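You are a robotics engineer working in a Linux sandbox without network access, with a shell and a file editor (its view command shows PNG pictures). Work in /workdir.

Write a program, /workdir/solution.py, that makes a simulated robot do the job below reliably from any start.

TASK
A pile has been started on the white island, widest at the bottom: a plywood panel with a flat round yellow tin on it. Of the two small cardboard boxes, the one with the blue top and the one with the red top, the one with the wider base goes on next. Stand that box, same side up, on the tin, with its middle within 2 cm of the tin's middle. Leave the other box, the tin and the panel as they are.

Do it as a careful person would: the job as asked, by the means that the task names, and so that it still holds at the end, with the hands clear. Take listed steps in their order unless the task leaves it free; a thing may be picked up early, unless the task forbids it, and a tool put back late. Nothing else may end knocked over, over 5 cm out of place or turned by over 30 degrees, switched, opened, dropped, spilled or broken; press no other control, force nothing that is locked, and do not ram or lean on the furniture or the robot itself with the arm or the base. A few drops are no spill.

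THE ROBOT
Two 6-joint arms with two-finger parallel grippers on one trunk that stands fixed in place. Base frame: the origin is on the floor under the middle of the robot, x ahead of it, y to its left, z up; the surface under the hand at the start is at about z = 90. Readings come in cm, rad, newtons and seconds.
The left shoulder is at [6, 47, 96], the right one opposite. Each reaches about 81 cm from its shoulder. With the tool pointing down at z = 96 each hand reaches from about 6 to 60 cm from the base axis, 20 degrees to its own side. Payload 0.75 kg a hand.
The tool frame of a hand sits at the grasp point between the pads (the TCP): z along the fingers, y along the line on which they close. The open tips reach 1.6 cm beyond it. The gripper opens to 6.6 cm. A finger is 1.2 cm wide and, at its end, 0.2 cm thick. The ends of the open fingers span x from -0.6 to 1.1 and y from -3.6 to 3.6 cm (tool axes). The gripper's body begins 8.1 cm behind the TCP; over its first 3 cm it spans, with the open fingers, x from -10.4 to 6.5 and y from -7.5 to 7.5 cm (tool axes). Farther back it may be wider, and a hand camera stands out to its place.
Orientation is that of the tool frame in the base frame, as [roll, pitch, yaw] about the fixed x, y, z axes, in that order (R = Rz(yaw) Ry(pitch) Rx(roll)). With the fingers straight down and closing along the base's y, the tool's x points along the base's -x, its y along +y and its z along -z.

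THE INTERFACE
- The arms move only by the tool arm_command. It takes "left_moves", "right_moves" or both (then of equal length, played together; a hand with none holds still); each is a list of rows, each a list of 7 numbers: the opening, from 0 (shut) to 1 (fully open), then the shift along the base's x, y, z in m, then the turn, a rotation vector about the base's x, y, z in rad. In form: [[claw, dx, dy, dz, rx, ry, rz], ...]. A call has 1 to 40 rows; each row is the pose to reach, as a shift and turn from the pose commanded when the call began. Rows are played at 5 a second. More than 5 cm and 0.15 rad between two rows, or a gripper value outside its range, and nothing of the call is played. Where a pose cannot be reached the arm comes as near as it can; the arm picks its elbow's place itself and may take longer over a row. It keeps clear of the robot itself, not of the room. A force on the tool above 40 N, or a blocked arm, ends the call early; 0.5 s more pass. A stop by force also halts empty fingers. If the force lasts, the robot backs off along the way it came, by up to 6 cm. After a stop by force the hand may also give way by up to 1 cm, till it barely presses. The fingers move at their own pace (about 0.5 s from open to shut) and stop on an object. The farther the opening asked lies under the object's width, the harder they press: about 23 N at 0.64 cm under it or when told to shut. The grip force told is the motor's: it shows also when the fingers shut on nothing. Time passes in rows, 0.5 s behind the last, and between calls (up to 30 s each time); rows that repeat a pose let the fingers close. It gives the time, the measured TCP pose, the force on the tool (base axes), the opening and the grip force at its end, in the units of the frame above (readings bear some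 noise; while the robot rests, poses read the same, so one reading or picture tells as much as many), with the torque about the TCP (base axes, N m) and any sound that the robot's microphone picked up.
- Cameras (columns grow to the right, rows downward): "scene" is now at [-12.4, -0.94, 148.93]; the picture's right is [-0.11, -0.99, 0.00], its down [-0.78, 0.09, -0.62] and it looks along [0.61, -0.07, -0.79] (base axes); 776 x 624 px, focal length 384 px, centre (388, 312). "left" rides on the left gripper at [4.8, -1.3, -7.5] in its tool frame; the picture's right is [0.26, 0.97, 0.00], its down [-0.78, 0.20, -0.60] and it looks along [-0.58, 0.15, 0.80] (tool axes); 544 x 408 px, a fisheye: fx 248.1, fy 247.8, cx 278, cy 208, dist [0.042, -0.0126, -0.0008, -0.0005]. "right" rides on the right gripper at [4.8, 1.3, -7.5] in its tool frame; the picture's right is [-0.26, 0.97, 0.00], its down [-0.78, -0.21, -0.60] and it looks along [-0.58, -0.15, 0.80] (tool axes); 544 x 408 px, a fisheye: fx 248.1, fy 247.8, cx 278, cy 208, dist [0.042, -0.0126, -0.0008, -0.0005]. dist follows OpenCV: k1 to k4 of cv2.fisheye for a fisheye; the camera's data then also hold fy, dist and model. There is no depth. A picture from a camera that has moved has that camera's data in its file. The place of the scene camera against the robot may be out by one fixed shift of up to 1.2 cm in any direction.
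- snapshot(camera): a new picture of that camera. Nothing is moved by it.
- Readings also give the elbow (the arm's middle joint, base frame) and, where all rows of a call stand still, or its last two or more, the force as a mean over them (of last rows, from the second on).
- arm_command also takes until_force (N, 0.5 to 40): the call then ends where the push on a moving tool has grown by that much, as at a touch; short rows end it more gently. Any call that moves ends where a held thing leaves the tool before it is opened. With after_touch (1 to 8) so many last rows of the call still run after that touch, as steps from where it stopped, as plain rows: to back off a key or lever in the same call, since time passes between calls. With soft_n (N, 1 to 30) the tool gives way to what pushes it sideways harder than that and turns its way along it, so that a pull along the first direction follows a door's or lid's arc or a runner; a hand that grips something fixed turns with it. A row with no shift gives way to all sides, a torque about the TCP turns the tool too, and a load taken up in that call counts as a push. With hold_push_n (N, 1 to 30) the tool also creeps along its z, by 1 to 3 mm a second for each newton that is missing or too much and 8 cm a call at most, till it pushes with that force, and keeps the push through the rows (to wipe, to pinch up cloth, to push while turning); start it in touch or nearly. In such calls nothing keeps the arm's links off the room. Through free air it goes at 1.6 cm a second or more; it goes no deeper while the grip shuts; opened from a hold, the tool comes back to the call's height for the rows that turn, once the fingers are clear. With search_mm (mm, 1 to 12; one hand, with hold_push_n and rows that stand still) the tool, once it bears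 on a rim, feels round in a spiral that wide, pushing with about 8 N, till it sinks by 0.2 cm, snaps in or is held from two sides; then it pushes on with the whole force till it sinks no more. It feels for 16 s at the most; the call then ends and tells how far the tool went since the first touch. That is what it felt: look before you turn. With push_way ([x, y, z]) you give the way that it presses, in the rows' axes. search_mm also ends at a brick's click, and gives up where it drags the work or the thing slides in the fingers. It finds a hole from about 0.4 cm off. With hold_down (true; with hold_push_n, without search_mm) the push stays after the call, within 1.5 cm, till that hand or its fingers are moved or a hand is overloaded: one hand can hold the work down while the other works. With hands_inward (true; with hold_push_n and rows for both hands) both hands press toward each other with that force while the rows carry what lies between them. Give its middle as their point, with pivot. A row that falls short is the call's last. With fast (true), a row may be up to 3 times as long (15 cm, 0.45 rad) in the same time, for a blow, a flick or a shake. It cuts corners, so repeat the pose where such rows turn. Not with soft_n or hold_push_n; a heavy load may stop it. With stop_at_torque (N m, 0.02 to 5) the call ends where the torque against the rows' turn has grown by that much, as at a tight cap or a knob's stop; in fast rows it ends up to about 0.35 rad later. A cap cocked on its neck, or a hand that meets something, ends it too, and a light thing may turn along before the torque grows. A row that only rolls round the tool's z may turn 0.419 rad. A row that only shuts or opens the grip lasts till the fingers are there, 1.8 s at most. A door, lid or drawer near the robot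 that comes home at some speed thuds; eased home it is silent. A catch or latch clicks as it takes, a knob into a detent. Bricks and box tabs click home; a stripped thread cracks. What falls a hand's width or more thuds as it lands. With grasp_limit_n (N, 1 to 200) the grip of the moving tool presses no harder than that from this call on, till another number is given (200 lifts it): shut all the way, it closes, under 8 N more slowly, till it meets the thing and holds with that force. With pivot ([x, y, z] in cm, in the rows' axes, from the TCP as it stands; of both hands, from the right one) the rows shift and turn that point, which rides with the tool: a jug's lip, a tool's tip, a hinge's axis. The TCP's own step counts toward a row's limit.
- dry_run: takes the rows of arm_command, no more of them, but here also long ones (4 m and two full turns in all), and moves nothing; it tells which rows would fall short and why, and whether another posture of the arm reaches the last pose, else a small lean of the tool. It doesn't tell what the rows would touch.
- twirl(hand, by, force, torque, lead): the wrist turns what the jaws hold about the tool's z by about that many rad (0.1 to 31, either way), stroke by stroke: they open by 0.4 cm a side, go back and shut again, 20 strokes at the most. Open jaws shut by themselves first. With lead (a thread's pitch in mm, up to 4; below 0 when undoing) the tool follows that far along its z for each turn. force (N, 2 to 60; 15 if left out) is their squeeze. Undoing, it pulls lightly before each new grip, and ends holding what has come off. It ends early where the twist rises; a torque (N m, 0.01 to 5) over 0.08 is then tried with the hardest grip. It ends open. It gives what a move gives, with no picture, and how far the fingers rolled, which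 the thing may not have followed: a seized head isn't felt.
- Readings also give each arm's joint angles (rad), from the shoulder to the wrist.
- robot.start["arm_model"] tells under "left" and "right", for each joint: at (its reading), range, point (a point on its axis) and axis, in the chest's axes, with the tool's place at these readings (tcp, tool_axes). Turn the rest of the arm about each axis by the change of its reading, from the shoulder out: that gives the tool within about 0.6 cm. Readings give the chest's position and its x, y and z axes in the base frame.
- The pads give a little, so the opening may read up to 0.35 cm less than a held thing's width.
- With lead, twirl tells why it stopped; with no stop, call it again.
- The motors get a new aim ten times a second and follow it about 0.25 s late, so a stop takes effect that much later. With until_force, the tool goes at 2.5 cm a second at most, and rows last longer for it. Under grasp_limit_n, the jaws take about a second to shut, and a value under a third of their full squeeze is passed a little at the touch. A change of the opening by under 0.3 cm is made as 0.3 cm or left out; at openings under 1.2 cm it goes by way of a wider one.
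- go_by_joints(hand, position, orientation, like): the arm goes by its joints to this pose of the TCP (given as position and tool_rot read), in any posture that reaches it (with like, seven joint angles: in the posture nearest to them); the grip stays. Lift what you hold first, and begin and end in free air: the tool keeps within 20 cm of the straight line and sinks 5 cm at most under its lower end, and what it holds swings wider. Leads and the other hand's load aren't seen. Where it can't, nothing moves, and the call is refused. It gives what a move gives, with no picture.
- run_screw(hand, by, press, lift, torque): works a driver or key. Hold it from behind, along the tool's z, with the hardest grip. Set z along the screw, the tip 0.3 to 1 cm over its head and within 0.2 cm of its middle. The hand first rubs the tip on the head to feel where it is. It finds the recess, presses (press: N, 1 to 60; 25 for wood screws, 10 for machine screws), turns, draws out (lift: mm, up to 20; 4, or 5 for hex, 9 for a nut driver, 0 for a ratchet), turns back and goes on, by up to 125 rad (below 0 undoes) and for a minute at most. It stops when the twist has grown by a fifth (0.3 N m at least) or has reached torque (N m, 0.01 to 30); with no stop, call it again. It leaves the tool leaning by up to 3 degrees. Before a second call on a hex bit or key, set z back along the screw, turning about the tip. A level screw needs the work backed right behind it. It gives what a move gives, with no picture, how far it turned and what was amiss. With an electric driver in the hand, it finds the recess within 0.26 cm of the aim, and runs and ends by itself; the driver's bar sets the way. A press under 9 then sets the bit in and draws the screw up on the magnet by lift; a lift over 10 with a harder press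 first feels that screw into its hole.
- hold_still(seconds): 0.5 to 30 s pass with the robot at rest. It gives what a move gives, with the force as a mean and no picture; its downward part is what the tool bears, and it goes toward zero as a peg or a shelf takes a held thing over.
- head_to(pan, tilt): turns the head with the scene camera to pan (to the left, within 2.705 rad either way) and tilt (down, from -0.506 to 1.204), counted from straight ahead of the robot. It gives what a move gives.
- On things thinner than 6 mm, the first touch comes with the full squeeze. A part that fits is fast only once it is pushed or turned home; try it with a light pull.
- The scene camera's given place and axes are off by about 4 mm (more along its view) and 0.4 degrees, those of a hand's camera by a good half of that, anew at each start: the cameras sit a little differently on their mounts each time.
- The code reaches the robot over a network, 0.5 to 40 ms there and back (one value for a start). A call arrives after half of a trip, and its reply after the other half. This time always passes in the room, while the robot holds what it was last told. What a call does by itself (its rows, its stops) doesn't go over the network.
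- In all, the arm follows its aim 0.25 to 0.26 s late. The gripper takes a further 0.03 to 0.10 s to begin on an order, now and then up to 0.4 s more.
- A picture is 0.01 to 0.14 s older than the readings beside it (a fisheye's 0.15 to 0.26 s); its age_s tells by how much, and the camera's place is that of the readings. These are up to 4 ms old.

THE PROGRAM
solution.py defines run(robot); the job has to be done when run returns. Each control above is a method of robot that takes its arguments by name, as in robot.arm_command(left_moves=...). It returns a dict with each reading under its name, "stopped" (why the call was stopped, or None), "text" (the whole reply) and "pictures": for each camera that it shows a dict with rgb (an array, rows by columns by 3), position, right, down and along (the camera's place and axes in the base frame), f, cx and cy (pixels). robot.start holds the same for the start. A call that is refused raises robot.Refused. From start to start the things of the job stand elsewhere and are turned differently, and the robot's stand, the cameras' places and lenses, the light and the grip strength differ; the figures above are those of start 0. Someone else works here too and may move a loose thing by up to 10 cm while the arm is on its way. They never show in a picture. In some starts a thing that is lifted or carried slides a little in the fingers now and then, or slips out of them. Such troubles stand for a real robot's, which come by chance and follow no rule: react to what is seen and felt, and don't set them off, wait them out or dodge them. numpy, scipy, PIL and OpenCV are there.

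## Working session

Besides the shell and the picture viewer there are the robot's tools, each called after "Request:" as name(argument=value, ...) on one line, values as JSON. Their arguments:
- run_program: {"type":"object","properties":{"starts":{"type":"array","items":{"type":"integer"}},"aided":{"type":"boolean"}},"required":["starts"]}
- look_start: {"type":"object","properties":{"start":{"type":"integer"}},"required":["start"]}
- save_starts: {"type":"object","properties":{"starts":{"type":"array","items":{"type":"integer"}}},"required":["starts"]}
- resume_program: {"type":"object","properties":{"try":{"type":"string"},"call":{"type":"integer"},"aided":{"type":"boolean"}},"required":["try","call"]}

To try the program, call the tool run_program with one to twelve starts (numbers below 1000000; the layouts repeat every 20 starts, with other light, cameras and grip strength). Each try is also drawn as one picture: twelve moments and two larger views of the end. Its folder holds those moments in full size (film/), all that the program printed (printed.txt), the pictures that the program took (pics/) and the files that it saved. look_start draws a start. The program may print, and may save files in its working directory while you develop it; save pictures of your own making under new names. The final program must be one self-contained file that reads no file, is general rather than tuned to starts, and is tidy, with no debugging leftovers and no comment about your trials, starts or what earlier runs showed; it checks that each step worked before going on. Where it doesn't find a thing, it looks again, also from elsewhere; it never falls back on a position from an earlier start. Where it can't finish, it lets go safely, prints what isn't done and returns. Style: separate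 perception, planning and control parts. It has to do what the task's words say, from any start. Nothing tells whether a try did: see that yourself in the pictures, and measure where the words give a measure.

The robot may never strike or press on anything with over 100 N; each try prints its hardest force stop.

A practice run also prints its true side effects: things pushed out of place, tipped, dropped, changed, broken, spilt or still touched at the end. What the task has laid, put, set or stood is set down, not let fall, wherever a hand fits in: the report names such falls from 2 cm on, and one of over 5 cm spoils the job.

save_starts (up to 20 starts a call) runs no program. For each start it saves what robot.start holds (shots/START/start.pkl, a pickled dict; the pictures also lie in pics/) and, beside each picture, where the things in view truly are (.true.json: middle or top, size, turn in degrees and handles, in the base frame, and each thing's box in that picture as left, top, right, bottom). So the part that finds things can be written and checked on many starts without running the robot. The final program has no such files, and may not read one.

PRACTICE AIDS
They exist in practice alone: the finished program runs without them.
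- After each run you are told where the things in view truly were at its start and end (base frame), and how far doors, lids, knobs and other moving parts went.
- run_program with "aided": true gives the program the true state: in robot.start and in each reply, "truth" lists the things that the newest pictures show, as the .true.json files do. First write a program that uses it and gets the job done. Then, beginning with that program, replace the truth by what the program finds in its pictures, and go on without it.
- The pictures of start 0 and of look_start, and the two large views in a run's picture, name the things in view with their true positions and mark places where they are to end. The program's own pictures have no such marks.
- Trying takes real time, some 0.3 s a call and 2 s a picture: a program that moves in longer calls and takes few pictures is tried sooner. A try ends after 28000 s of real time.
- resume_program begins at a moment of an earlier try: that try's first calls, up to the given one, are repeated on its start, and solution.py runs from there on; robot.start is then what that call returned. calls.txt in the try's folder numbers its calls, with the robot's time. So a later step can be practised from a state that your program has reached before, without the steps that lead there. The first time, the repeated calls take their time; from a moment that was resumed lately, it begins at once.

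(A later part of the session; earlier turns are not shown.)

Request:
run_program(starts=[40,41,42,43,45,48,50,53,54,57], aided=true)

```text
start 40: the program ran to its end; ended at 109 s after 84 calls; force stops 0; side effects: none; picture: runs/011_start40/film.png
truly, at the start (base frame, cm): 16 mm screw box middle [15.0, -11.7, 92.5], turned -45.0 degrees; wax tin middle [24.7, 8.5, 92.2], turned -135.0 degrees; staple gun lever middle [45.9, -21.0, 103.0], turned to -0.0 degrees (shut 0.0, open 22.0); plywood back middle [24.7, 8.5, 90.6], turned -43.0 degrees; staple gun middle [44.9, -20.1, 95.5], turned -132.0 degrees; plywood cleat middle [37.8, -3.9, 90.9], turned -138.0 degrees; moisture meter switch middle [33.1, 21.8, 94.1], turned to 0.0 degrees (shut 0.0, open 90.0); moisture meter middle [35.9, 19.3, 91.4], turned -132.0 degrees; cover cap box middle [5.7, 0.0, 94.2], turned -135.0 degrees; clamp carton middle [51.1, 31.8, 95.5], turned -60.0 degrees; cordless drill middle [72.1, 0.0, 99.6], turned 41.0 degrees; oak rail middle [64.0, -39.2, 90.9], turned -47.0 degrees
truly, at the end (base frame, cm): 16 mm screw box middle [24.1, 8.5, 95.6], turned -88.0 degrees; wax tin middle [24.9, 8.7, 92.2], turned -136.0 degrees; moisture meter switch middle [33.1, 21.8, 94.1], turned to 0.0 degrees (shut 0.0, open 90.0); staple gun lever middle [45.9, -21.0, 103.0], turned to -0.0 degrees (shut 0.0, open 22.0); moisture meter middle [35.9, 19.3, 91.4], turned -132.0 degrees; staple gun middle [44.9, -20.1, 95.5], turned -132.0 degrees; plywood back middle [24.8, 8.5, 90.6], turned -43.0 degrees; clamp carton middle [51.1, 31.8, 95.5], turned -60.0 degrees; cover cap box middle [5.7, 0.0, 94.2], turned -135.0 degrees; plywood cleat middle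 [37.8, -3.9, 90.9], turned -138.0 degrees
truly, parts that move: staple gun lever turns from 0 (shut) to 22 (open) degrees: -0 at the start, -0 to -0 on the way, -0 at the end; moisture meter switch turns from 0 (shut) to 90 (open) degrees: 0 at the start, 0 to 0 on the way, 0 at the end
The blue box has the wider base: 8.5 x 6.1 cm against 7.0 x 4.6 cm.
INJECT D 8.0 [(10.1, 13, [90.0, 97.1])]
Setback: the box slipped out of the fingers.
Setback: the box does not stand as it seemed to.
Done: the box stands on the tin, 0.8 cm from its middle.

start 41: the program ran to its end; ended at 146 s after 119 calls; force stops 0; side effects: none; picture: runs/011_start41/film.png
truly, at the start (base frame, cm): 16 mm screw box middle [17.9, -22.4, 92.5], turned -45.0 degrees; wax tin middle [28.3, 4.9, 92.2], turned -135.0 degrees; staple gun lever middle [49.4, -24.6, 103.0], turned to -0.0 degrees (shut 0.0, open 22.0); staple gun middle [48.4, -23.7, 95.5], turned -132.0 degrees; moisture meter switch middle [36.7, 18.3, 94.1], turned to 0.0 degrees (shut 0.0, open 90.0); clamp carton middle [54.6, 28.2, 95.5], turned -60.0 degrees; plywood cleat middle [41.4, -7.4, 90.9], turned -138.0 degrees; moisture meter middle [39.4, 15.8, 91.4], turned -132.0 degrees; oak rail middle [67.5, -42.8, 90.9], turned -47.0 degrees
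truly, at the end (base frame, cm): 16 mm screw box middle [27.7, 5.2, 95.6], turned -84.0 degrees; wax tin middle [28.3, 5.0, 92.2], turned -135.0 degrees; moisture meter switch middle [36.7, 18.3, 94.1], turned to 0.0 degrees (shut 0.0, open 90.0); staple gun lever middle [49.4, -24.6, 103.0], turned to -0.0 degrees (shut 0.0, open 22.0); moisture meter middle [39.4, 15.8, 91.4], turned -132.0 degrees; staple gun middle [48.4, -23.7, 95.5], turned -132.0 degrees; plywood back middle [28.3, 5.0, 90.6], turned -43.0 degrees; cover cap box middle [9.2, -3.5, 94.2], turned -135.0 degrees; clamp carton middle [54.6, 28.2, 95.5], turned -60.0 degrees; plywood cleat middle [41.4, -7.4, 90.9], turned -138.0 degrees
truly, parts that move: staple gun lever turns from 0 (shut) to 22 (open) degrees: -0 at the start, -0 to -0 on the way, -0 at the end; moisture meter switch turns from 0 (shut) to 90 (open) degrees: 0 at the start, 0 to 0 on the way, 0 at the end
The blue box has the wider base: 8.3 x 6.0 cm against 6.9 x 4.5 cm.
Setback: the box slipped out of the fingers.
Setback: the hand's camera does not see the box where it should be.
INJECT D 4.8 [(6.8, 18, [91.2, 98.6])]
Setback: the box slipped out of the fingers.
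Setback: the box does not stand as it seemed to.
Done: the box stands on the tin, 0.6 cm from its middle.

start 42: the program ran to its end; ended at 96 s after 60 calls; force stops 0; side effects: none; picture: runs/011_start42/film.png
truly, at the start (base frame, cm): 16 mm screw box middle [18.8, -10.3, 92.5], turned -45.0 degrees; wax tin middle [24.7, 15.6, 92.2], turned -135.0 degrees; moisture meter switch middle [33.1, 28.9, 94.1], turned to 0.0 degrees (shut 0.0, open 90.0); plywood back middle [24.7, 15.6, 90.6], turned -43.0 degrees; staple gun lever middle [45.9, -14.0, 103.0], turned to -0.0 degrees (shut 0.0, open 22.0); moisture meter middle [35.9, 26.4, 91.4], turned -132.0 degrees; staple gun middle [44.9, -13.1, 95.5], turned -132.0 degrees; plywood cleat middle [37.8, 3.2, 90.9], turned -138.0 degrees; cover cap box middle [5.7, 7.1, 94.2], turned -135.0 degrees; clamp carton middle [51.1, 38.8, 95.5], turned -60.0 degrees; cordless drill middle [72.1, 7.0, 99.6], turned 41.0 degrees; drill trigger middle [72.8, 6.2, 101.8], slid to -0.0 (shut 0.0, open 1.2)
truly, at the end (base frame, cm): 16 mm screw box middle [20.1, 6.5, 93.6], turned -69.0 degrees; wax tin middle [24.8, 15.8, 92.2], turned -134.0 degrees; moisture meter switch middle [33.1, 28.9, 94.1], turned to 0.0 degrees (shut 0.0, open 90.0); moisture meter middle [35.9, 26.4, 91.4], turned -132.0 degrees; plywood back middle [24.7, 15.6, 90.6], turned -43.0 degrees; staple gun lever middle [45.9, -14.0, 103.0], turned to -0.0 degrees (shut 0.0, open 22.0); clamp carton middle [51.1, 38.8, 95.5], turned -60.0 degrees; cover cap box middle [5.7, 7.1, 94.2], turned -135.0 degrees; staple gun middle [44.9, -13.1, 95.5], turned -132.0 degrees; plywood cleat middle [37.8, 3.2, 90.9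], turned -138.0 degrees
truly, parts that move: moisture meter switch turns from 0 (shut) to 90 (open) degrees: 0 at the start, 0 to 0 on the way, 0 at the end; staple gun lever turns from 0 (shut) to 22 (open) degrees: -0 at the start, -0 to -0 on the way, -0 at the end; drill trigger slides from 0 (shut) to 12 (open) mm: -0 at the start, -0 to -0 on the way, -0 at the end
The blue box has the wider base: 8.5 x 6.0 cm against 7.1 x 4.6 cm.
INJECT D 7.1 [(10.2, 15, [90.0, 97.2])]
Setback: the box slipped out of the fingers.
Setback: the left arm did not get through (the pose is out of reach).
Setback: the left arm did not get through (the pose is out of reach).
Setback: the left arm did not get through (the pose is out of reach).
Setback: the left arm did not get through (the pose is out of reach).
Setback: the left arm did not get through (the pose is out of reach).
Setback: the left arm did not get through (the pose is out of reach).
Not done: the wider box does not stand in the middle of the tin.

start 43: the program ran to its end; ended at 89 s after 79 calls; force stops 0; side effects: none; picture: runs/011_start43/film.png
truly, at the start (base frame, cm): 16 mm screw box middle [6.9, -12.1, 92.5], turned -45.0 degrees; wax tin middle [28.3, 12.0, 92.2], turned -135.0 degrees; plywood back middle [28.3, 12.0, 90.6], turned -43.0 degrees; staple gun lever middle [49.4, -17.5, 103.0], turned to -0.0 degrees (shut 0.0, open 22.0); staple gun middle [48.4, -16.6, 95.5], turned -132.0 degrees; moisture meter switch middle [36.7, 25.3, 94.1], turned to 0.0 degrees (shut 0.0, open 90.0); moisture meter middle [39.4, 22.8, 91.4], turned -132.0 degrees; cover cap box middle [9.2, 3.5, 94.2], turned -135.0 degrees; plywood cleat middle [41.4, -0.4, 90.9], turned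 -138.0 degrees; clamp carton middle [54.6, 35.3, 95.5], turned -60.0 degrees
truly, at the end (base frame, cm): 16 mm screw box middle [28.2, 12.2, 95.6], turned -111.0 degrees; wax tin middle [28.3, 12.1, 92.2], turned -135.0 degrees; moisture meter switch middle [36.7, 25.3, 94.1], turned to 0.0 degrees (shut 0.0, open 90.0); moisture meter middle [39.4, 22.8, 91.4], turned -132.0 degrees; plywood back middle [28.3, 12.0, 90.6], turned -43.0 degrees; staple gun lever middle [49.4, -17.5, 103.0], turned to -0.0 degrees (shut 0.0, open 22.0); cover cap box middle [9.2, 3.5, 94.2], turned -135.0 degrees; clamp carton middle [54.6, 35.3, 95.5], turned -60.0 degrees; staple gun middle [48.4, -16.6, 95.5], turned -132.0 degrees
truly, parts that move: staple gun lever turns from 0 (shut) to 22 (open) degrees: -0 at the start, -0 to -0 on the way, -0 at the end; moisture meter switch turns from 0 (shut) to 90 (open) degrees: 0 at the start, 0 to 0 on the way, 0 at the end
The blue box has the wider base: 8.5 x 6.0 cm against 7.1 x 4.6 cm.
INJECT D 4.1 [(3.5, 0, [93.1, 98.1])]
The box slid 4.5 cm in the fingers.
Setback: this grip does not reach the tin.
Done: the box stands on the tin, 0.1 cm from its middle.

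start 45: the program ran to its end; ended at 145 s after 119 calls; force stops 0; side effects: none; picture: runs/011_start45/film.png
truly, at the start (base frame, cm): 16 mm screw box middle [13.9, -10.2, 92.5], turned -45.0 degrees; wax tin middle [31.8, 8.5, 92.2], turned -135.0 degrees; plywood back middle [31.8, 8.5, 90.6], turned -43.0 degrees; staple gun lever middle [52.9, -21.0, 103.0], turned to -0.0 degrees (shut 0.0, open 22.0); moisture meter switch middle [40.2, 21.8, 94.1], turned to 0.0 degrees (shut 0.0, open 90.0); cover cap box middle [12.7, 0.0, 94.2], turned -135.0 degrees; staple gun middle [51.9, -20.1, 95.5], turned -132.0 degrees; moisture meter middle [43.0, 19.3, 91.4], turned -132.0 degrees; plywood cleat middle [44.9, -3.9, 90.9], turned -138.0 degrees; clamp carton middle [58.1, 31.8, 95.5], turned -60.0 degrees
truly, at the end (base frame, cm): 16 mm screw box middle [32.1, 8.6, 95.6], turned -94.0 degrees; wax tin middle [31.9, 8.7, 92.2], turned -137.0 degrees; moisture meter switch middle [40.2, 21.8, 94.1], turned to 0.0 degrees (shut 0.0, open 90.0); moisture meter middle [43.0, 19.3, 91.4], turned -132.0 degrees; staple gun lever middle [52.9, -21.0, 103.0], turned to -0.0 degrees (shut 0.0, open 22.0); plywood back middle [31.8, 8.5, 90.6], turned -43.0 degrees; staple gun middle [51.9, -20.1, 95.5], turned -132.0 degrees; cover cap box middle [12.7, 0.0, 94.2], turned -135.0 degrees; clamp carton middle [58.1, 31.8, 95.5], turned -60.0 degrees
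truly, parts that move: staple gun lever turns from 0 (shut) to 22 (open) degrees: -0 at the start, -0 to -0 on the way, -0 at the end; moisture meter switch turns from 0 (shut) to 90 (open) degrees: 0 at the start, 0 to 0 on the way, 0 at the end
The blue box has the wider base: 8.4 x 6.0 cm against 7.1 x 4.5 cm.
Setback: the hand's camera does not see the box where it should be.
Setback: the box slipped out of the fingers.
INJECT D 7.2 [(10.4, 17, [90.0, 96.8])]
Setback: the box slipped out of the fingers.
Setback: the box does not stand as it seemed to.
Done: the box stands on the tin, 0.2 cm from its middle.

start 48: the program ran to its end; ended at 87 s after 73 calls; force stops 0; side effects: none; picture: runs/011_start48/film.png
truly, at the start (base frame, cm): 16 mm screw box middle [24.8, -6.8, 92.5], turned -45.0 degrees; wax tin middle [24.7, 15.6, 92.2], turned -135.0 degrees; moisture meter switch middle [33.1, 28.9, 94.1], turned to 0.0 degrees (shut 0.0, open 90.0); staple gun lever middle [45.9, -13.9, 103.0], turned to -0.0 degrees (shut 0.0, open 22.0); plywood back middle [24.7, 15.6, 90.6], turned -43.0 degrees; moisture meter middle [35.9, 26.4, 91.4], turned -132.0 degrees; staple gun middle [44.9, -13.0, 95.5], turned -132.0 degrees; plywood cleat middle [37.8, 3.2, 90.9], turned -138.0 degrees; cover cap box middle [5.7, 7.1, 94.2], turned -135.0 degrees; clamp carton middle [51.1, 38.8, 95.5], turned -60.0 degrees; cordless drill middle [72.1, 7.0, 99.6], turned 41.0 degrees
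truly, at the end (base frame, cm): 16 mm screw box middle [24.7, 15.3, 95.6], turned -92.0 degrees; wax tin middle [24.8, 15.6, 92.2], turned -135.0 degrees; moisture meter switch middle [33.1, 28.9, 94.1], turned to 0.0 degrees (shut 0.0, open 90.0); moisture meter middle [35.9, 26.4, 91.4], turned -132.0 degrees; plywood back middle [24.7, 15.6, 90.6], turned -43.0 degrees; staple gun lever middle [45.9, -13.9, 103.0], turned to -0.0 degrees (shut 0.0, open 22.0); clamp carton middle [51.1, 38.8, 95.5], turned -60.0 degrees; cover cap box middle [5.7, 7.1, 94.2], turned -135.0 degrees; staple gun middle [44.9, -13.0, 95.5], turned -132.0 degrees
truly, parts that move: moisture meter switch turns from 0 (shut) to 90 (open) degrees: 0 at the start, 0 to 0 on the way, 0 at the end; staple gun lever turns from 0 (shut) to 22 (open) degrees: -0 at the start, -0 to -0 on the way, -0 at the end
The blue box has the wider base: 8.4 x 6.0 cm against 7.0 x 4.5 cm.
INJECT D 4.0 [(3.2, 0, [93.1, 98.2])]
The box slid 4.7 cm in the fingers.
Setback: this grip does not reach the tin.
Done: the box stands on the tin, 0.1 cm from its middle.

start 50: the program ran to its end; ended at 100 s after 82 calls; force stops 0; side effects: none; picture: runs/011_start50/film.png
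truly, at the start (base frame, cm): 16 mm screw box middle [20.2, -16.0, 92.5], turned -45.0 degrees; wax tin middle [28.3, 4.9, 92.2], turned -135.0 degrees; staple gun lever middle [49.4, -24.6, 103.0], turned to -0.0 degrees (shut 0.0, open 22.0); staple gun middle [48.4, -23.7, 95.5], turned -132.0 degrees; plywood back middle [28.3, 4.9, 90.6], turned -43.0 degrees; moisture meter switch middle [36.7, 18.3, 94.1], turned to 0.0 degrees (shut 0.0, open 90.0); moisture meter middle [39.4, 15.8, 91.4], turned -132.0 degrees; plywood cleat middle [41.4, -7.4, 90.9], turned -138.0 degrees; cover cap box middle [9.2, -3.5, 94.2], turned -135.0 degrees; clamp carton middle [54.6, 28.2, 95.5], turned -60.0 degrees; oak rail middle [67.5, -42.8, 90.9], turned -47.0 degrees
truly, at the end (base frame, cm): 16 mm screw box middle [28.1, 5.4, 95.6], turned -79.0 degrees; wax tin middle [28.4, 5.3, 92.2], turned -136.0 degrees; moisture meter switch middle [36.7, 18.3, 94.1], turned to 0.0 degrees (shut 0.0, open 90.0); staple gun lever middle [49.4, -24.6, 103.0], turned to -0.0 degrees (shut 0.0, open 22.0); moisture meter middle [39.4, 15.8, 91.4], turned -132.0 degrees; staple gun middle [48.4, -23.7, 95.5], turned -132.0 degrees; cover cap box middle [9.2, -3.5, 94.2], turned -135.0 degrees; plywood back middle [28.3, 5.0, 90.6], turned -43.0 degrees; clamp carton middle [54.6, 28.2, 95.5], turned -60.0 degrees; plywood cleat middle [41.4, -7.4, 90.9], turned -138.0 degrees
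truly, parts that move: staple gun lever turns from 0 (shut) to 22 (open) degrees: -0 at the start, -0 to -0 on the way, -0 at the end; moisture meter switch turns from 0 (shut) to 90 (open) degrees: 0 at the start, 0 to 0 on the way, 0 at the end
The blue box has the wider base: 8.6 x 6.0 cm against 7.1 x 4.5 cm.
INJECT D 8.9 [(10.5, 18, [90.0, 96.9])]
Setback: the box slipped out of the fingers.
Setback: the box does not stand as it seemed to.
The box slid 0.7 cm in the fingers.
Done: the box stands on the tin, 0.3 cm from its middle.

start 53: the program ran to its end; ended at 104 s after 79 calls; force stops 0; side effects: none; picture: runs/011_start53/film.png
truly, at the start (base frame, cm): 16 mm screw box middle [33.4, -19.4, 92.5], turned -45.0 degrees; wax tin middle [31.8, 8.5, 92.2], turned -135.0 degrees; plywood back middle [31.8, 8.5, 90.6], turned -43.0 degrees; cover cap box middle [12.7, 0.0, 94.2], turned -135.0 degrees; moisture meter switch middle [40.2, 21.8, 94.1], turned to 0.0 degrees (shut 0.0, open 90.0); staple gun lever middle [52.9, -21.0, 103.0], turned to -0.0 degrees (shut 0.0, open 22.0); moisture meter middle [43.0, 19.3, 91.4], turned -132.0 degrees; plywood cleat middle [44.9, -3.9, 90.9], turned -138.0 degrees; staple gun middle [51.9, -20.1, 95.5], turned -132.0 degrees; clamp carton middle [58.1, 31.8, 95.5], turned -60.0 degrees
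truly, at the end (base frame, cm): 16 mm screw box middle [31.2, 8.5, 95.6], turned -90.0 degrees; wax tin middle [31.8, 8.5, 92.2], turned -135.0 degrees; moisture meter switch middle [40.2, 21.8, 94.1], turned to 0.0 degrees (shut 0.0, open 90.0); moisture meter middle [43.0, 19.3, 91.4], turned -132.0 degrees; staple gun lever middle [52.9, -21.0, 103.0], turned to -0.0 degrees (shut 0.0, open 22.0); plywood back middle [31.8, 8.5, 90.6], turned -43.0 degrees; staple gun middle [51.9, -20.1, 95.5], turned -132.0 degrees; cover cap box middle [12.7, 0.0, 94.2], turned -135.0 degrees; clamp carton middle [58.1, 31.8, 95.5], turned -60.0 degrees
truly, parts that move: moisture meter switch turns from 0 (shut) to 90 (open) degrees: 0 at the start, 0 to 0 on the way, 0 at the end; staple gun lever turns from 0 (shut) to 22 (open) degrees: -0 at the start, -0 to -0 on the way, -0 at the end; drill trigger slides from 0 (shut) to 12 (open) mm: -0 at the start, -0 to -0 on the way, -0 at the end
The blue box has the wider base: 8.5 x 6.0 cm against 7.1 x 4.5 cm.
INJECT D 5.5 [(7.0, 18, [91.2, 98.6])]
Setback: the box slipped out of the fingers.
Setback: the box does not stand as it seemed to.
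Done: the box stands on the tin, 0.5 cm from its middle.

start 54: the program ran to its end; ended at 107 s after 84 calls; force stops 0; side effects: none; picture: runs/011_start54/film.png
truly, at the start (base frame, cm): 16 mm screw box middle [27.5, -17.6, 92.5], turned -45.0 degrees; wax tin middle [24.7, 8.5, 92.2], turned -135.0 degrees; plywood back middle [24.7, 8.5, 90.6], turned -43.0 degrees; staple gun lever middle [45.9, -21.0, 103.0], turned to -0.0 degrees (shut 0.0, open 22.0); moisture meter switch middle [33.1, 21.8, 94.1], turned to 0.0 degrees (shut 0.0, open 90.0); moisture meter middle [35.9, 19.3, 91.4], turned -132.0 degrees; staple gun middle [44.9, -20.1, 95.5], turned -132.0 degrees; plywood cleat middle [37.8, -3.9, 90.9], turned -138.0 degrees; cover cap box middle [5.7, 0.0, 94.2], turned -135.0 degrees; clamp carton middle [51.1, 31.8, 95.5], turned -60.0 degrees
truly, at the end (base frame, cm): 16 mm screw box middle [24.7, 8.5, 95.6], turned -89.0 degrees; wax tin middle [24.8, 8.6, 92.2], turned -135.0 degrees; moisture meter switch middle [33.1, 21.8, 94.1], turned to 0.0 degrees (shut 0.0, open 90.0); staple gun lever middle [45.9, -21.0, 103.0], turned to -0.0 degrees (shut 0.0, open 22.0); moisture meter middle [35.9, 19.3, 91.4], turned -132.0 degrees; staple gun middle [44.9, -20.1, 95.5], turned -132.0 degrees; plywood back middle [24.8, 8.5, 90.6], turned -43.0 degrees; clamp carton middle [51.1, 31.8, 95.5], turned -60.0 degrees; cover cap box middle [5.7, 0.0, 94.2], turned -135.0 degrees
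truly, parts that move: staple gun lever turns from 0 (shut) to 22 (open) degrees: -0 at the start, -0 to -0 on the way, -0 at the end; moisture meter switch turns from 0 (shut) to 90 (open) degrees: 0 at the start, 0 to 0 on the way, 0 at the end
The blue box has the wider base: 8.5 x 6.0 cm against 7.0 x 4.5 cm.
Setback: the box is not where it was seen.
INJECT D 7.0 [(9.6, 0, [91.2, 96.2])]
Setback: the box slipped out of the fingers.
Done: the box stands on the tin, 0.1 cm from its middle.

start 57: the program ran to its end; ended at 86 s after 71 calls; force stops 0; side effects: none; picture: runs/011_start57/film.png
truly, at the start (base frame, cm): 16 mm screw box middle [27.2, -6.8, 92.5], turned -45.0 degrees; wax tin middle [31.8, 8.5, 92.2], turned -135.0 degrees; plywood back middle [31.8, 8.5, 90.6], turned -43.0 degrees; cover cap box middle [12.7, 0.0, 94.2], turned -135.0 degrees; moisture meter switch middle [40.2, 21.8, 94.1], turned to 0.0 degrees (shut 0.0, open 90.0); moisture meter middle [43.0, 19.3, 91.4], turned -132.0 degrees; plywood cleat middle [44.9, -3.9, 90.9], turned -138.0 degrees; staple gun lever middle [52.9, -21.0, 103.0], turned to -0.0 degrees (shut 0.0, open 22.0); staple gun middle [51.9, -20.1, 95.5], turned -132.0 degrees; clamp carton middle [58.1, 31.8, 95.5], turned -60.0 degrees
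truly, at the end (base frame, cm): 16 mm screw box middle [30.9, 8.3, 95.6], turned -92.0 degrees; wax tin middle [31.8, 8.5, 92.2], turned -135.0 degrees; moisture meter switch middle [40.2, 21.8, 94.1], turned to 0.0 degrees (shut 0.0, open 90.0); moisture meter middle [43.0, 19.3, 91.4], turned -132.0 degrees; staple gun lever middle [52.9, -21.0, 103.0], turned to -0.0 degrees (shut 0.0, open 22.0); plywood back middle [31.8, 8.5, 90.6], turned -43.0 degrees; staple gun middle [51.9, -20.1, 95.5], turned -132.0 degrees; cover cap box middle [12.7, 0.0, 94.2], turned -135.0 degrees
truly, parts that move: moisture meter switch turns from 0 (shut) to 90 (open) degrees: 0 at the start, 0 to 0 on the way, 0 at the end; staple gun lever turns from 0 (shut) to 22 (open) degrees: -0 at the start, -0 to -0 on the way, -0 at the end
The blue box has the wider base: 8.5 x 6.0 cm against 7.1 x 4.5 cm.
INJECT D 6.1 [(11.3, 12, [90.0, 96.6])]
Setback: the box slipped out of the fingers.
Done: the box stands on the tin, 0.8 cm from its middle.
```

```bash
cd /workdir; wc -l dev/p*.py; cat dev/p0_head.py dev/p3_plan.py
```

```text
  110 dev/p0_head.py
  248 dev/p1_perc.py
  126 dev/p2_perc.py
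  229 dev/p3_plan.py
  476 dev/p4_ctl.py
 1189 total
"""Stand the small box with the wider base on the yellow tin.

The scene camera finds both boxes, the tin and whatever stands in the way. The
hand takes the box across its short side, leaning so that its own camera looks
straight down on the box and steers the fingers round it. Lengths are in cm.
"""
from dataclasses import dataclass, replace
from itertools import chain

import cv2
import numpy as np
from scipy import ndimage
from scipy.optimize import least_squares
from scipy.spatial.transform import Rotation

TABLE_Z = 90.0
PILE_HEIGHT = 3.2        # panel and tin; touch decides where the box is let go
BOARD_HEIGHT = 2.0       # upper bound for wooden boards that lie flat
WORK_X = (-10.0, 62.0)
WORK_Y = (-45.0, 40.0)
MAP_STEP = 0.5
UP = np.array([0.0, 0.0, 1.0])


class Setback(Exception):
    """A step did not work; the job goes on from a fresh look."""


def rotation(vector):
    return Rotation.from_rotvec(vector).as_matrix()


def rotation_vector(matrix):
    return Rotation.from_matrix(matrix).as_rotvec()


def yawed(angle):
    return rotation(angle * UP)


def apart(a, b):
    """Distance as seen from above."""
    return np.linalg.norm((a - b)[..., :2], axis=-1)


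@dataclass
class Pose:
    """A frame: its origin, and its axes as the columns of a matrix."""
    at: np.ndarray
    axes: np.ndarray

    @property
    def yaw(self):
        return np.arctan2(self.axes[1, 0], self.axes[0, 0])

    @property
    def tilt(self):
        return np.arccos(np.clip(self.axes[2, 2], -1, 1))

    def __mul__(self, other):
        return Pose(self.place(other.at), self.axes @ other.axes)

    def place(self, points):
        return self.at + np.asarray(points) @ self.axes.T

    def inverse(self):
        return Pose(-self.axes.T @ self.at, self.axes.T)

    def shifted(self, shift):
        return Pose(self.at + shift, self.axes)

    def toward(self, other, share):
        turn = rotation_vector(other.axes @ self.axes.T)
        return Pose(self.at + share * (other.at - self.at), rotation(share * turn) @ self.axes)


def level_pose(x, y, z, yaw):
    return Pose(np.array([x, y, z], float), yawed(yaw))


@dataclass
class Box:
    colour: str
    pose: Pose           # middle of the top face, x along the long side
    length: float
    width: float
    height: float
    eye: np.ndarray      # where it was seen from

    @property
    def top(self):
        return self.pose.at

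    @property
    def base_area(self):
        return self.length * self.width

    def with_top_at(self, z):
        """The box that looks the same from the eye but has its top at height z."""
        scale = (z - self.eye[2]) / (self.top[2] - self.eye[2])
        return replace(self, pose=self.pose.shifted((scale - 1) * (self.top - self.eye)),
                       length=self.length * scale, width=self.width * scale)


@dataclass
class Tin:
    top: np.ndarray      # middle of the lid
    radius: float


# ------------------------------------------------------------------ planning

GRIP_POINT = np.array([0.28, 0.0, 1.2])   # middle of the pads, tool frame
TIP_POINT = np.array([-0.2, 0.0, 1.66])   # lowest corner of the leaning fingertips
MAX_OPENING = 6.6
TRAVEL_Z = 112.0
HOVER_RISE = 13.0
HIGH_ROAD = 12.0         # under the box where it can only go over things
CARRY_GAP = 1.8          # under the carried box
TIN_GAP = 2.5            # under the box as it comes over the tin
TIN_ZONE = 13.0          # within this distance of the tin the box is above its lid
WANTED_CLEARANCE = 4.0
LEAST_CLEARANCE = 0.7
LEANS = np.radians([14, 20, 26, 32, 37, 42])
BEST_LEAN = np.radians(30)
TURNS = np.radians([0, -15, 15, -30, 30, -45, 45, -60, 60, -80, 80])

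# Points on the outside of the open hand, tool frame.
HAND_POINTS = np.array(
    [[x, s * y, z] for s in (-1, 1) for x, y, z in
     ((0.3, 3.6, 1.6), (-1, 4.6, -1), (1.3, 4.6, -1), (-2, 5.8, -4), (2, 5.8, -4))]
    + [[x, y, z] for x in (-3, 0, 3) for y in np.linspace(-7.5, 7.5, 7) for z in (-8.1, -11.1)]
    + [[x, y, z] for x in (-10.4, -7, 6.5) for y in (-2.5, 0, 2.5) for z in (-8.1, -11.1)]
    + [[x, y, z] for x in (-5, 5) for y in (-4, 4) for z in (-15, -19, -23)])


class Kinematics:
    """Joint-level model of one arm."""

    def __init__(self, model, chest):
        limits = np.array(model["range"], float)
        self.moving = limits[:, 1] > limits[:, 0]
        self.limits = limits[self.moving]
        self.rest = np.array(model["at"])[self.moving]
        self.points = chest.place(model["point"])[self.moving]
        axes = np.array(model["axis"])[self.moving] @ chest.axes.T
        self.axes = axes / np.linalg.norm(axes, axis=1, keepdims=True)
        self.tool = chest * Pose(np.array(model["tcp"]), np.array(model["tool_axes"]).T)
        self.shoulder = self.points[1]

    def forward(self, joints):
        """Tool pose and Jacobian; a radian counts as 20 cm."""
        turns = rotation(self.axes * (joints - self.rest)[:, None])
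        link = Pose(np.zeros(3), np.eye(3))
        points, axes = [], []
        for point, axis, turn in zip(self.points, self.axes, turns):
            points.append(link.place(point))
            axes.append(link.axes @ axis)
            link = link * Pose(point - turn @ point, turn)
        tool = link * self.tool
        return tool, np.hstack([np.cross(axes, tool.at - points), 20 * np.array(axes)]).T

    def solve(self, target, joints):
        """Joint angles for the target near the given ones, or None."""
        for _ in range(14):
            tool, jacobian = self.forward(joints)
            error = np.concatenate([target.at - tool.at, 20 * rotation_vector(target.axes @ tool.axes.T)])
            if np.linalg.norm(error) < 0.02:
                return joints
            step = jacobian.T @ np.linalg.solve(jacobian @ jacobian.T + 0.2 * np.eye(6), error)
            joints = np.clip(joints + step / max(1, abs(step).max() / 0.5),
                             self.limits[:, 0] + 0.06, self.limits[:, 1] - 0.06)
        return None

    def follow(self, poses, joints):
        """Joint angles at the end of a path and the worst strain on it, or None."""
        worst = 0.0
        for pose in poses:
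            joints = self.solve(pose, joints)
            if joints is None:
                return None
            worst = max(worst, self.strain(joints))
        return joints, worst

    def strain(self, joints):
        """Grows as the arm nears a joint limit or a stretched-out posture."""
        room = np.minimum(joints - self.limits[:, 0], self.limits[:, 1] - joints).min()
        freedom = np.linalg.svd(self.forward(joints)[1], compute_uv=False)[-1]
        return 3 * max(0, 1 - room / 0.4) ** 2 + 25 * max(0, 1 - freedom / 8) ** 2


class Clearance:
    """Distance to the nearest standing thing."""

    def __init__(self, heights):
        levels = np.arange(0, 26, MAP_STEP)
        self.field = ndimage.distance_transform_edt(levels >= heights[..., None]) * MAP_STEP

    def of(self, points):
        cells = (points - [WORK_X[0], WORK_Y[0], TABLE_Z]) / MAP_STEP
        return ndimage.map_coordinates(self.field, np.moveaxis(cells, -1, 0), order=1, mode="nearest")

    def cost(self, poses, points, least=LEAST_CLEARANCE):
        """How closely these points, riding on each of the poses, pass by things."""
        placed = np.array([pose.place(points) for pose in poses])
        gaps = self.of(placed).min(axis=1)
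        if gaps.min() < least or placed[..., 2].min() < TABLE_Z + 0.8:
            return np.inf
        shortfall = np.maximum(WANTED_CLEARANCE - gaps, 0) ** 2
        return 0.5 * shortfall.max() + shortfall.mean()


@dataclass
class Plan:
    side: str
    box: Box             # its x is the way that the fingers lean
    grasp: Pose          # the tool in the frame of the box's top
    route: list          # poses of the box's top, the last one over the tin
    cost: float


def spaced(poses, stride, turn):
    """The path through these poses in even steps, without its start."""
    steps = []
    for start, end in zip(poses, poses[1:]):
        angle = np.linalg.norm(rotation_vector(end.axes @ start.axes.T))
        count = int(np.ceil(max(np.linalg.norm(end.at - start.at) / stride, angle / turn, 1)))
        steps += [start.toward(end, (k + 1) / count) for k in range(count)]
    return steps


def leaning(lean):
    """Tool axes with the fingers pointing down and toward +x, the camera uppermost."""
    along = np.array([np.sin(lean), 0, -np.cos(lean)])
    upper = np.array([np.cos(lean), 0, np.sin(lean)])
    return np.column_stack([upper, np.cross(along, upper), along])


def grasp_pose(box, lean):
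    """The tool across the box's short side, in the frame of its top."""
    axes = leaning(lean)
    return Pose(-min(0.45 * box.height, 2.4) * UP - axes @ GRIP_POINT, axes)


def at_height(pose, z):
    return pose.shifted((z - pose.at[2]) * UP)


def load_points(box, grasp):
    """Points on the hand and on the box in it, in the frame of the box's top."""
    rim = rectangle(box.length, box.width)
    rim = np.vstack([rim, edge_samples(rim, 3)[0]])
    return np.vstack([grasp.place(HAND_POINTS), rim, rim - box.height * UP])


def hover_pose(box, grasp):
    """The tool well above the box, with its camera looking at the top."""
    return box.pose * grasp.shifted(HOVER_RISE * UP)


def carry_height(box):
    """Height of the box's top at which it clears boards and what it stood on."""
    return max(TABLE_Z + BOARD_HEIGHT + box.height, box.top[2]) + CARRY_GAP


def over_pile(pose, goal):
    """The pose, raised as it nears the tin."""
    beyond = max(apart(pose.at, goal.at) - TIN_ZONE, 0)
    return at_height(pose, max(pose.at[2], goal.at[2] - 0.5 * beyond))


def routes(start, low, goal, high):
    """Ways for the box's top from above its start to the goal, with what their length costs."""
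    start = level_pose(*start.at, start.yaw)
    way = (goal.at - start.at) * [1, 1, 0]
    aside = np.cross(UP, way) / max(np.linalg.norm(way), 1e-6)
    for z, extra in ((low, 0), (high, 8)):
        for offset in (0, -3, 3, -6, 6, -10, 10):
            for share, turned in ((0.05, 0.0), (0.05, 1.0), (0.35, 0.5), (0.35, 1.0)):
                via = Pose(start.at + share * way + offset * aside, start.toward(goal, turned).axes)
                corners = [at_height(pose, z) for pose in (start, via, goal)]
                path = corners[:1] + spaced(corners, 2.0, 0.12)
                length = sum(apart(a.at, b.at) for a, b in zip(corners, corners[1:]))
                yield [over_pile(pose, goal) for pose in path] + [goal], extra + 0.1 * (length + turned)


def plan_route(arm, joints, box, grasp, low, goal, clearance):
    """The cheapest route that the arm can follow and its cost, or None."""
    points = load_points(box, grasp)
    least = min(LEAST_CLEARANCE, 0.8 * clearance.of(box.pose.place(points)).min())
    rated = [(cost + clearance.cost(route, points, least), route)
             for route, cost in routes(box.pose, low, goal, max(low, TABLE_Z + HIGH_ROAD + box.height))]
    for cost, route in sorted(rated, key=lambda option: option[0])[:6]:
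        if np.isfinite(cost) and arm.follow([pose * grasp for pose in route[::2] + route[-1:]], joints):
            return route, cost
    return None


def goals(arm, joints, box, grasp, tin, clearance):
    """Poses over the tin from which the arm can set the box down, with their costs, cheapest first."""
    options = []
    for turn in TURNS:
        placed = Pose(tin.top + box.height * UP, yawed(box.pose.yaw + turn))
        tools = [(placed * grasp).shifted(rise * UP) for rise in (0, 5)]
        reached = arm.follow([(box.pose * grasp).toward(tools[0], 0.5), *tools], joints)
        if reached:
            hides_box = max(0, placed.axes[0, 0])
            cost = reached[1] + 0.6 * abs(turn) + 3 * hides_box + clearance.cost(tools, HAND_POINTS)
            options.append((cost, placed.shifted(TIN_GAP * UP)))
    return sorted((option for option in options if np.isfinite(option[0])), key=lambda option: option[0])


def plan_job(arms, postures, box, tin, clearance):
    """Chooses the arm, the grasp and the route; None if there is no way."""
    drafts = []
    for side, arm in arms.items():
        here = arm.forward(postures[side])[0]
        for turned in (box, replace(box, pose=box.pose * level_pose(0, 0, 0, np.pi))):
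            for lean in LEANS:
                grasp = grasp_pose(box, lean)
                way_in = [turned.pose * grasp.shifted(rise * UP) for rise in range(12, -1, -2)]
                came = arm.follow(spaced([here, hover_pose(turned, grasp)], 15, 0.6), postures[side])
                down = came and arm.follow(way_in[::3], came[0])
                if not down:
                    continue
                cost = down[1] + 4 * abs(lean - BEST_LEAN) + clearance.cost(way_in, HAND_POINTS)
                if np.isfinite(cost):
                    drafts += [(cost + more, side, down[0], turned, grasp, goal)
                               for more, goal in goals(arm, down[0], turned, grasp, tin, clearance)[:2]]
    plans = []
    for cost, side, joints, turned, grasp, goal in sorted(drafts, key=lambda draft: draft[0]):
        found = plan_route(arms[side], joints, turned, grasp, carry_height(box), goal, clearance)
        if found:
            plans.append(Plan(side, turned, grasp, found[0], cost + found[1]))
        if len(plans) == 4:
            break
    return min(plans, key=lambda plan: plan.cost, default=None)
```

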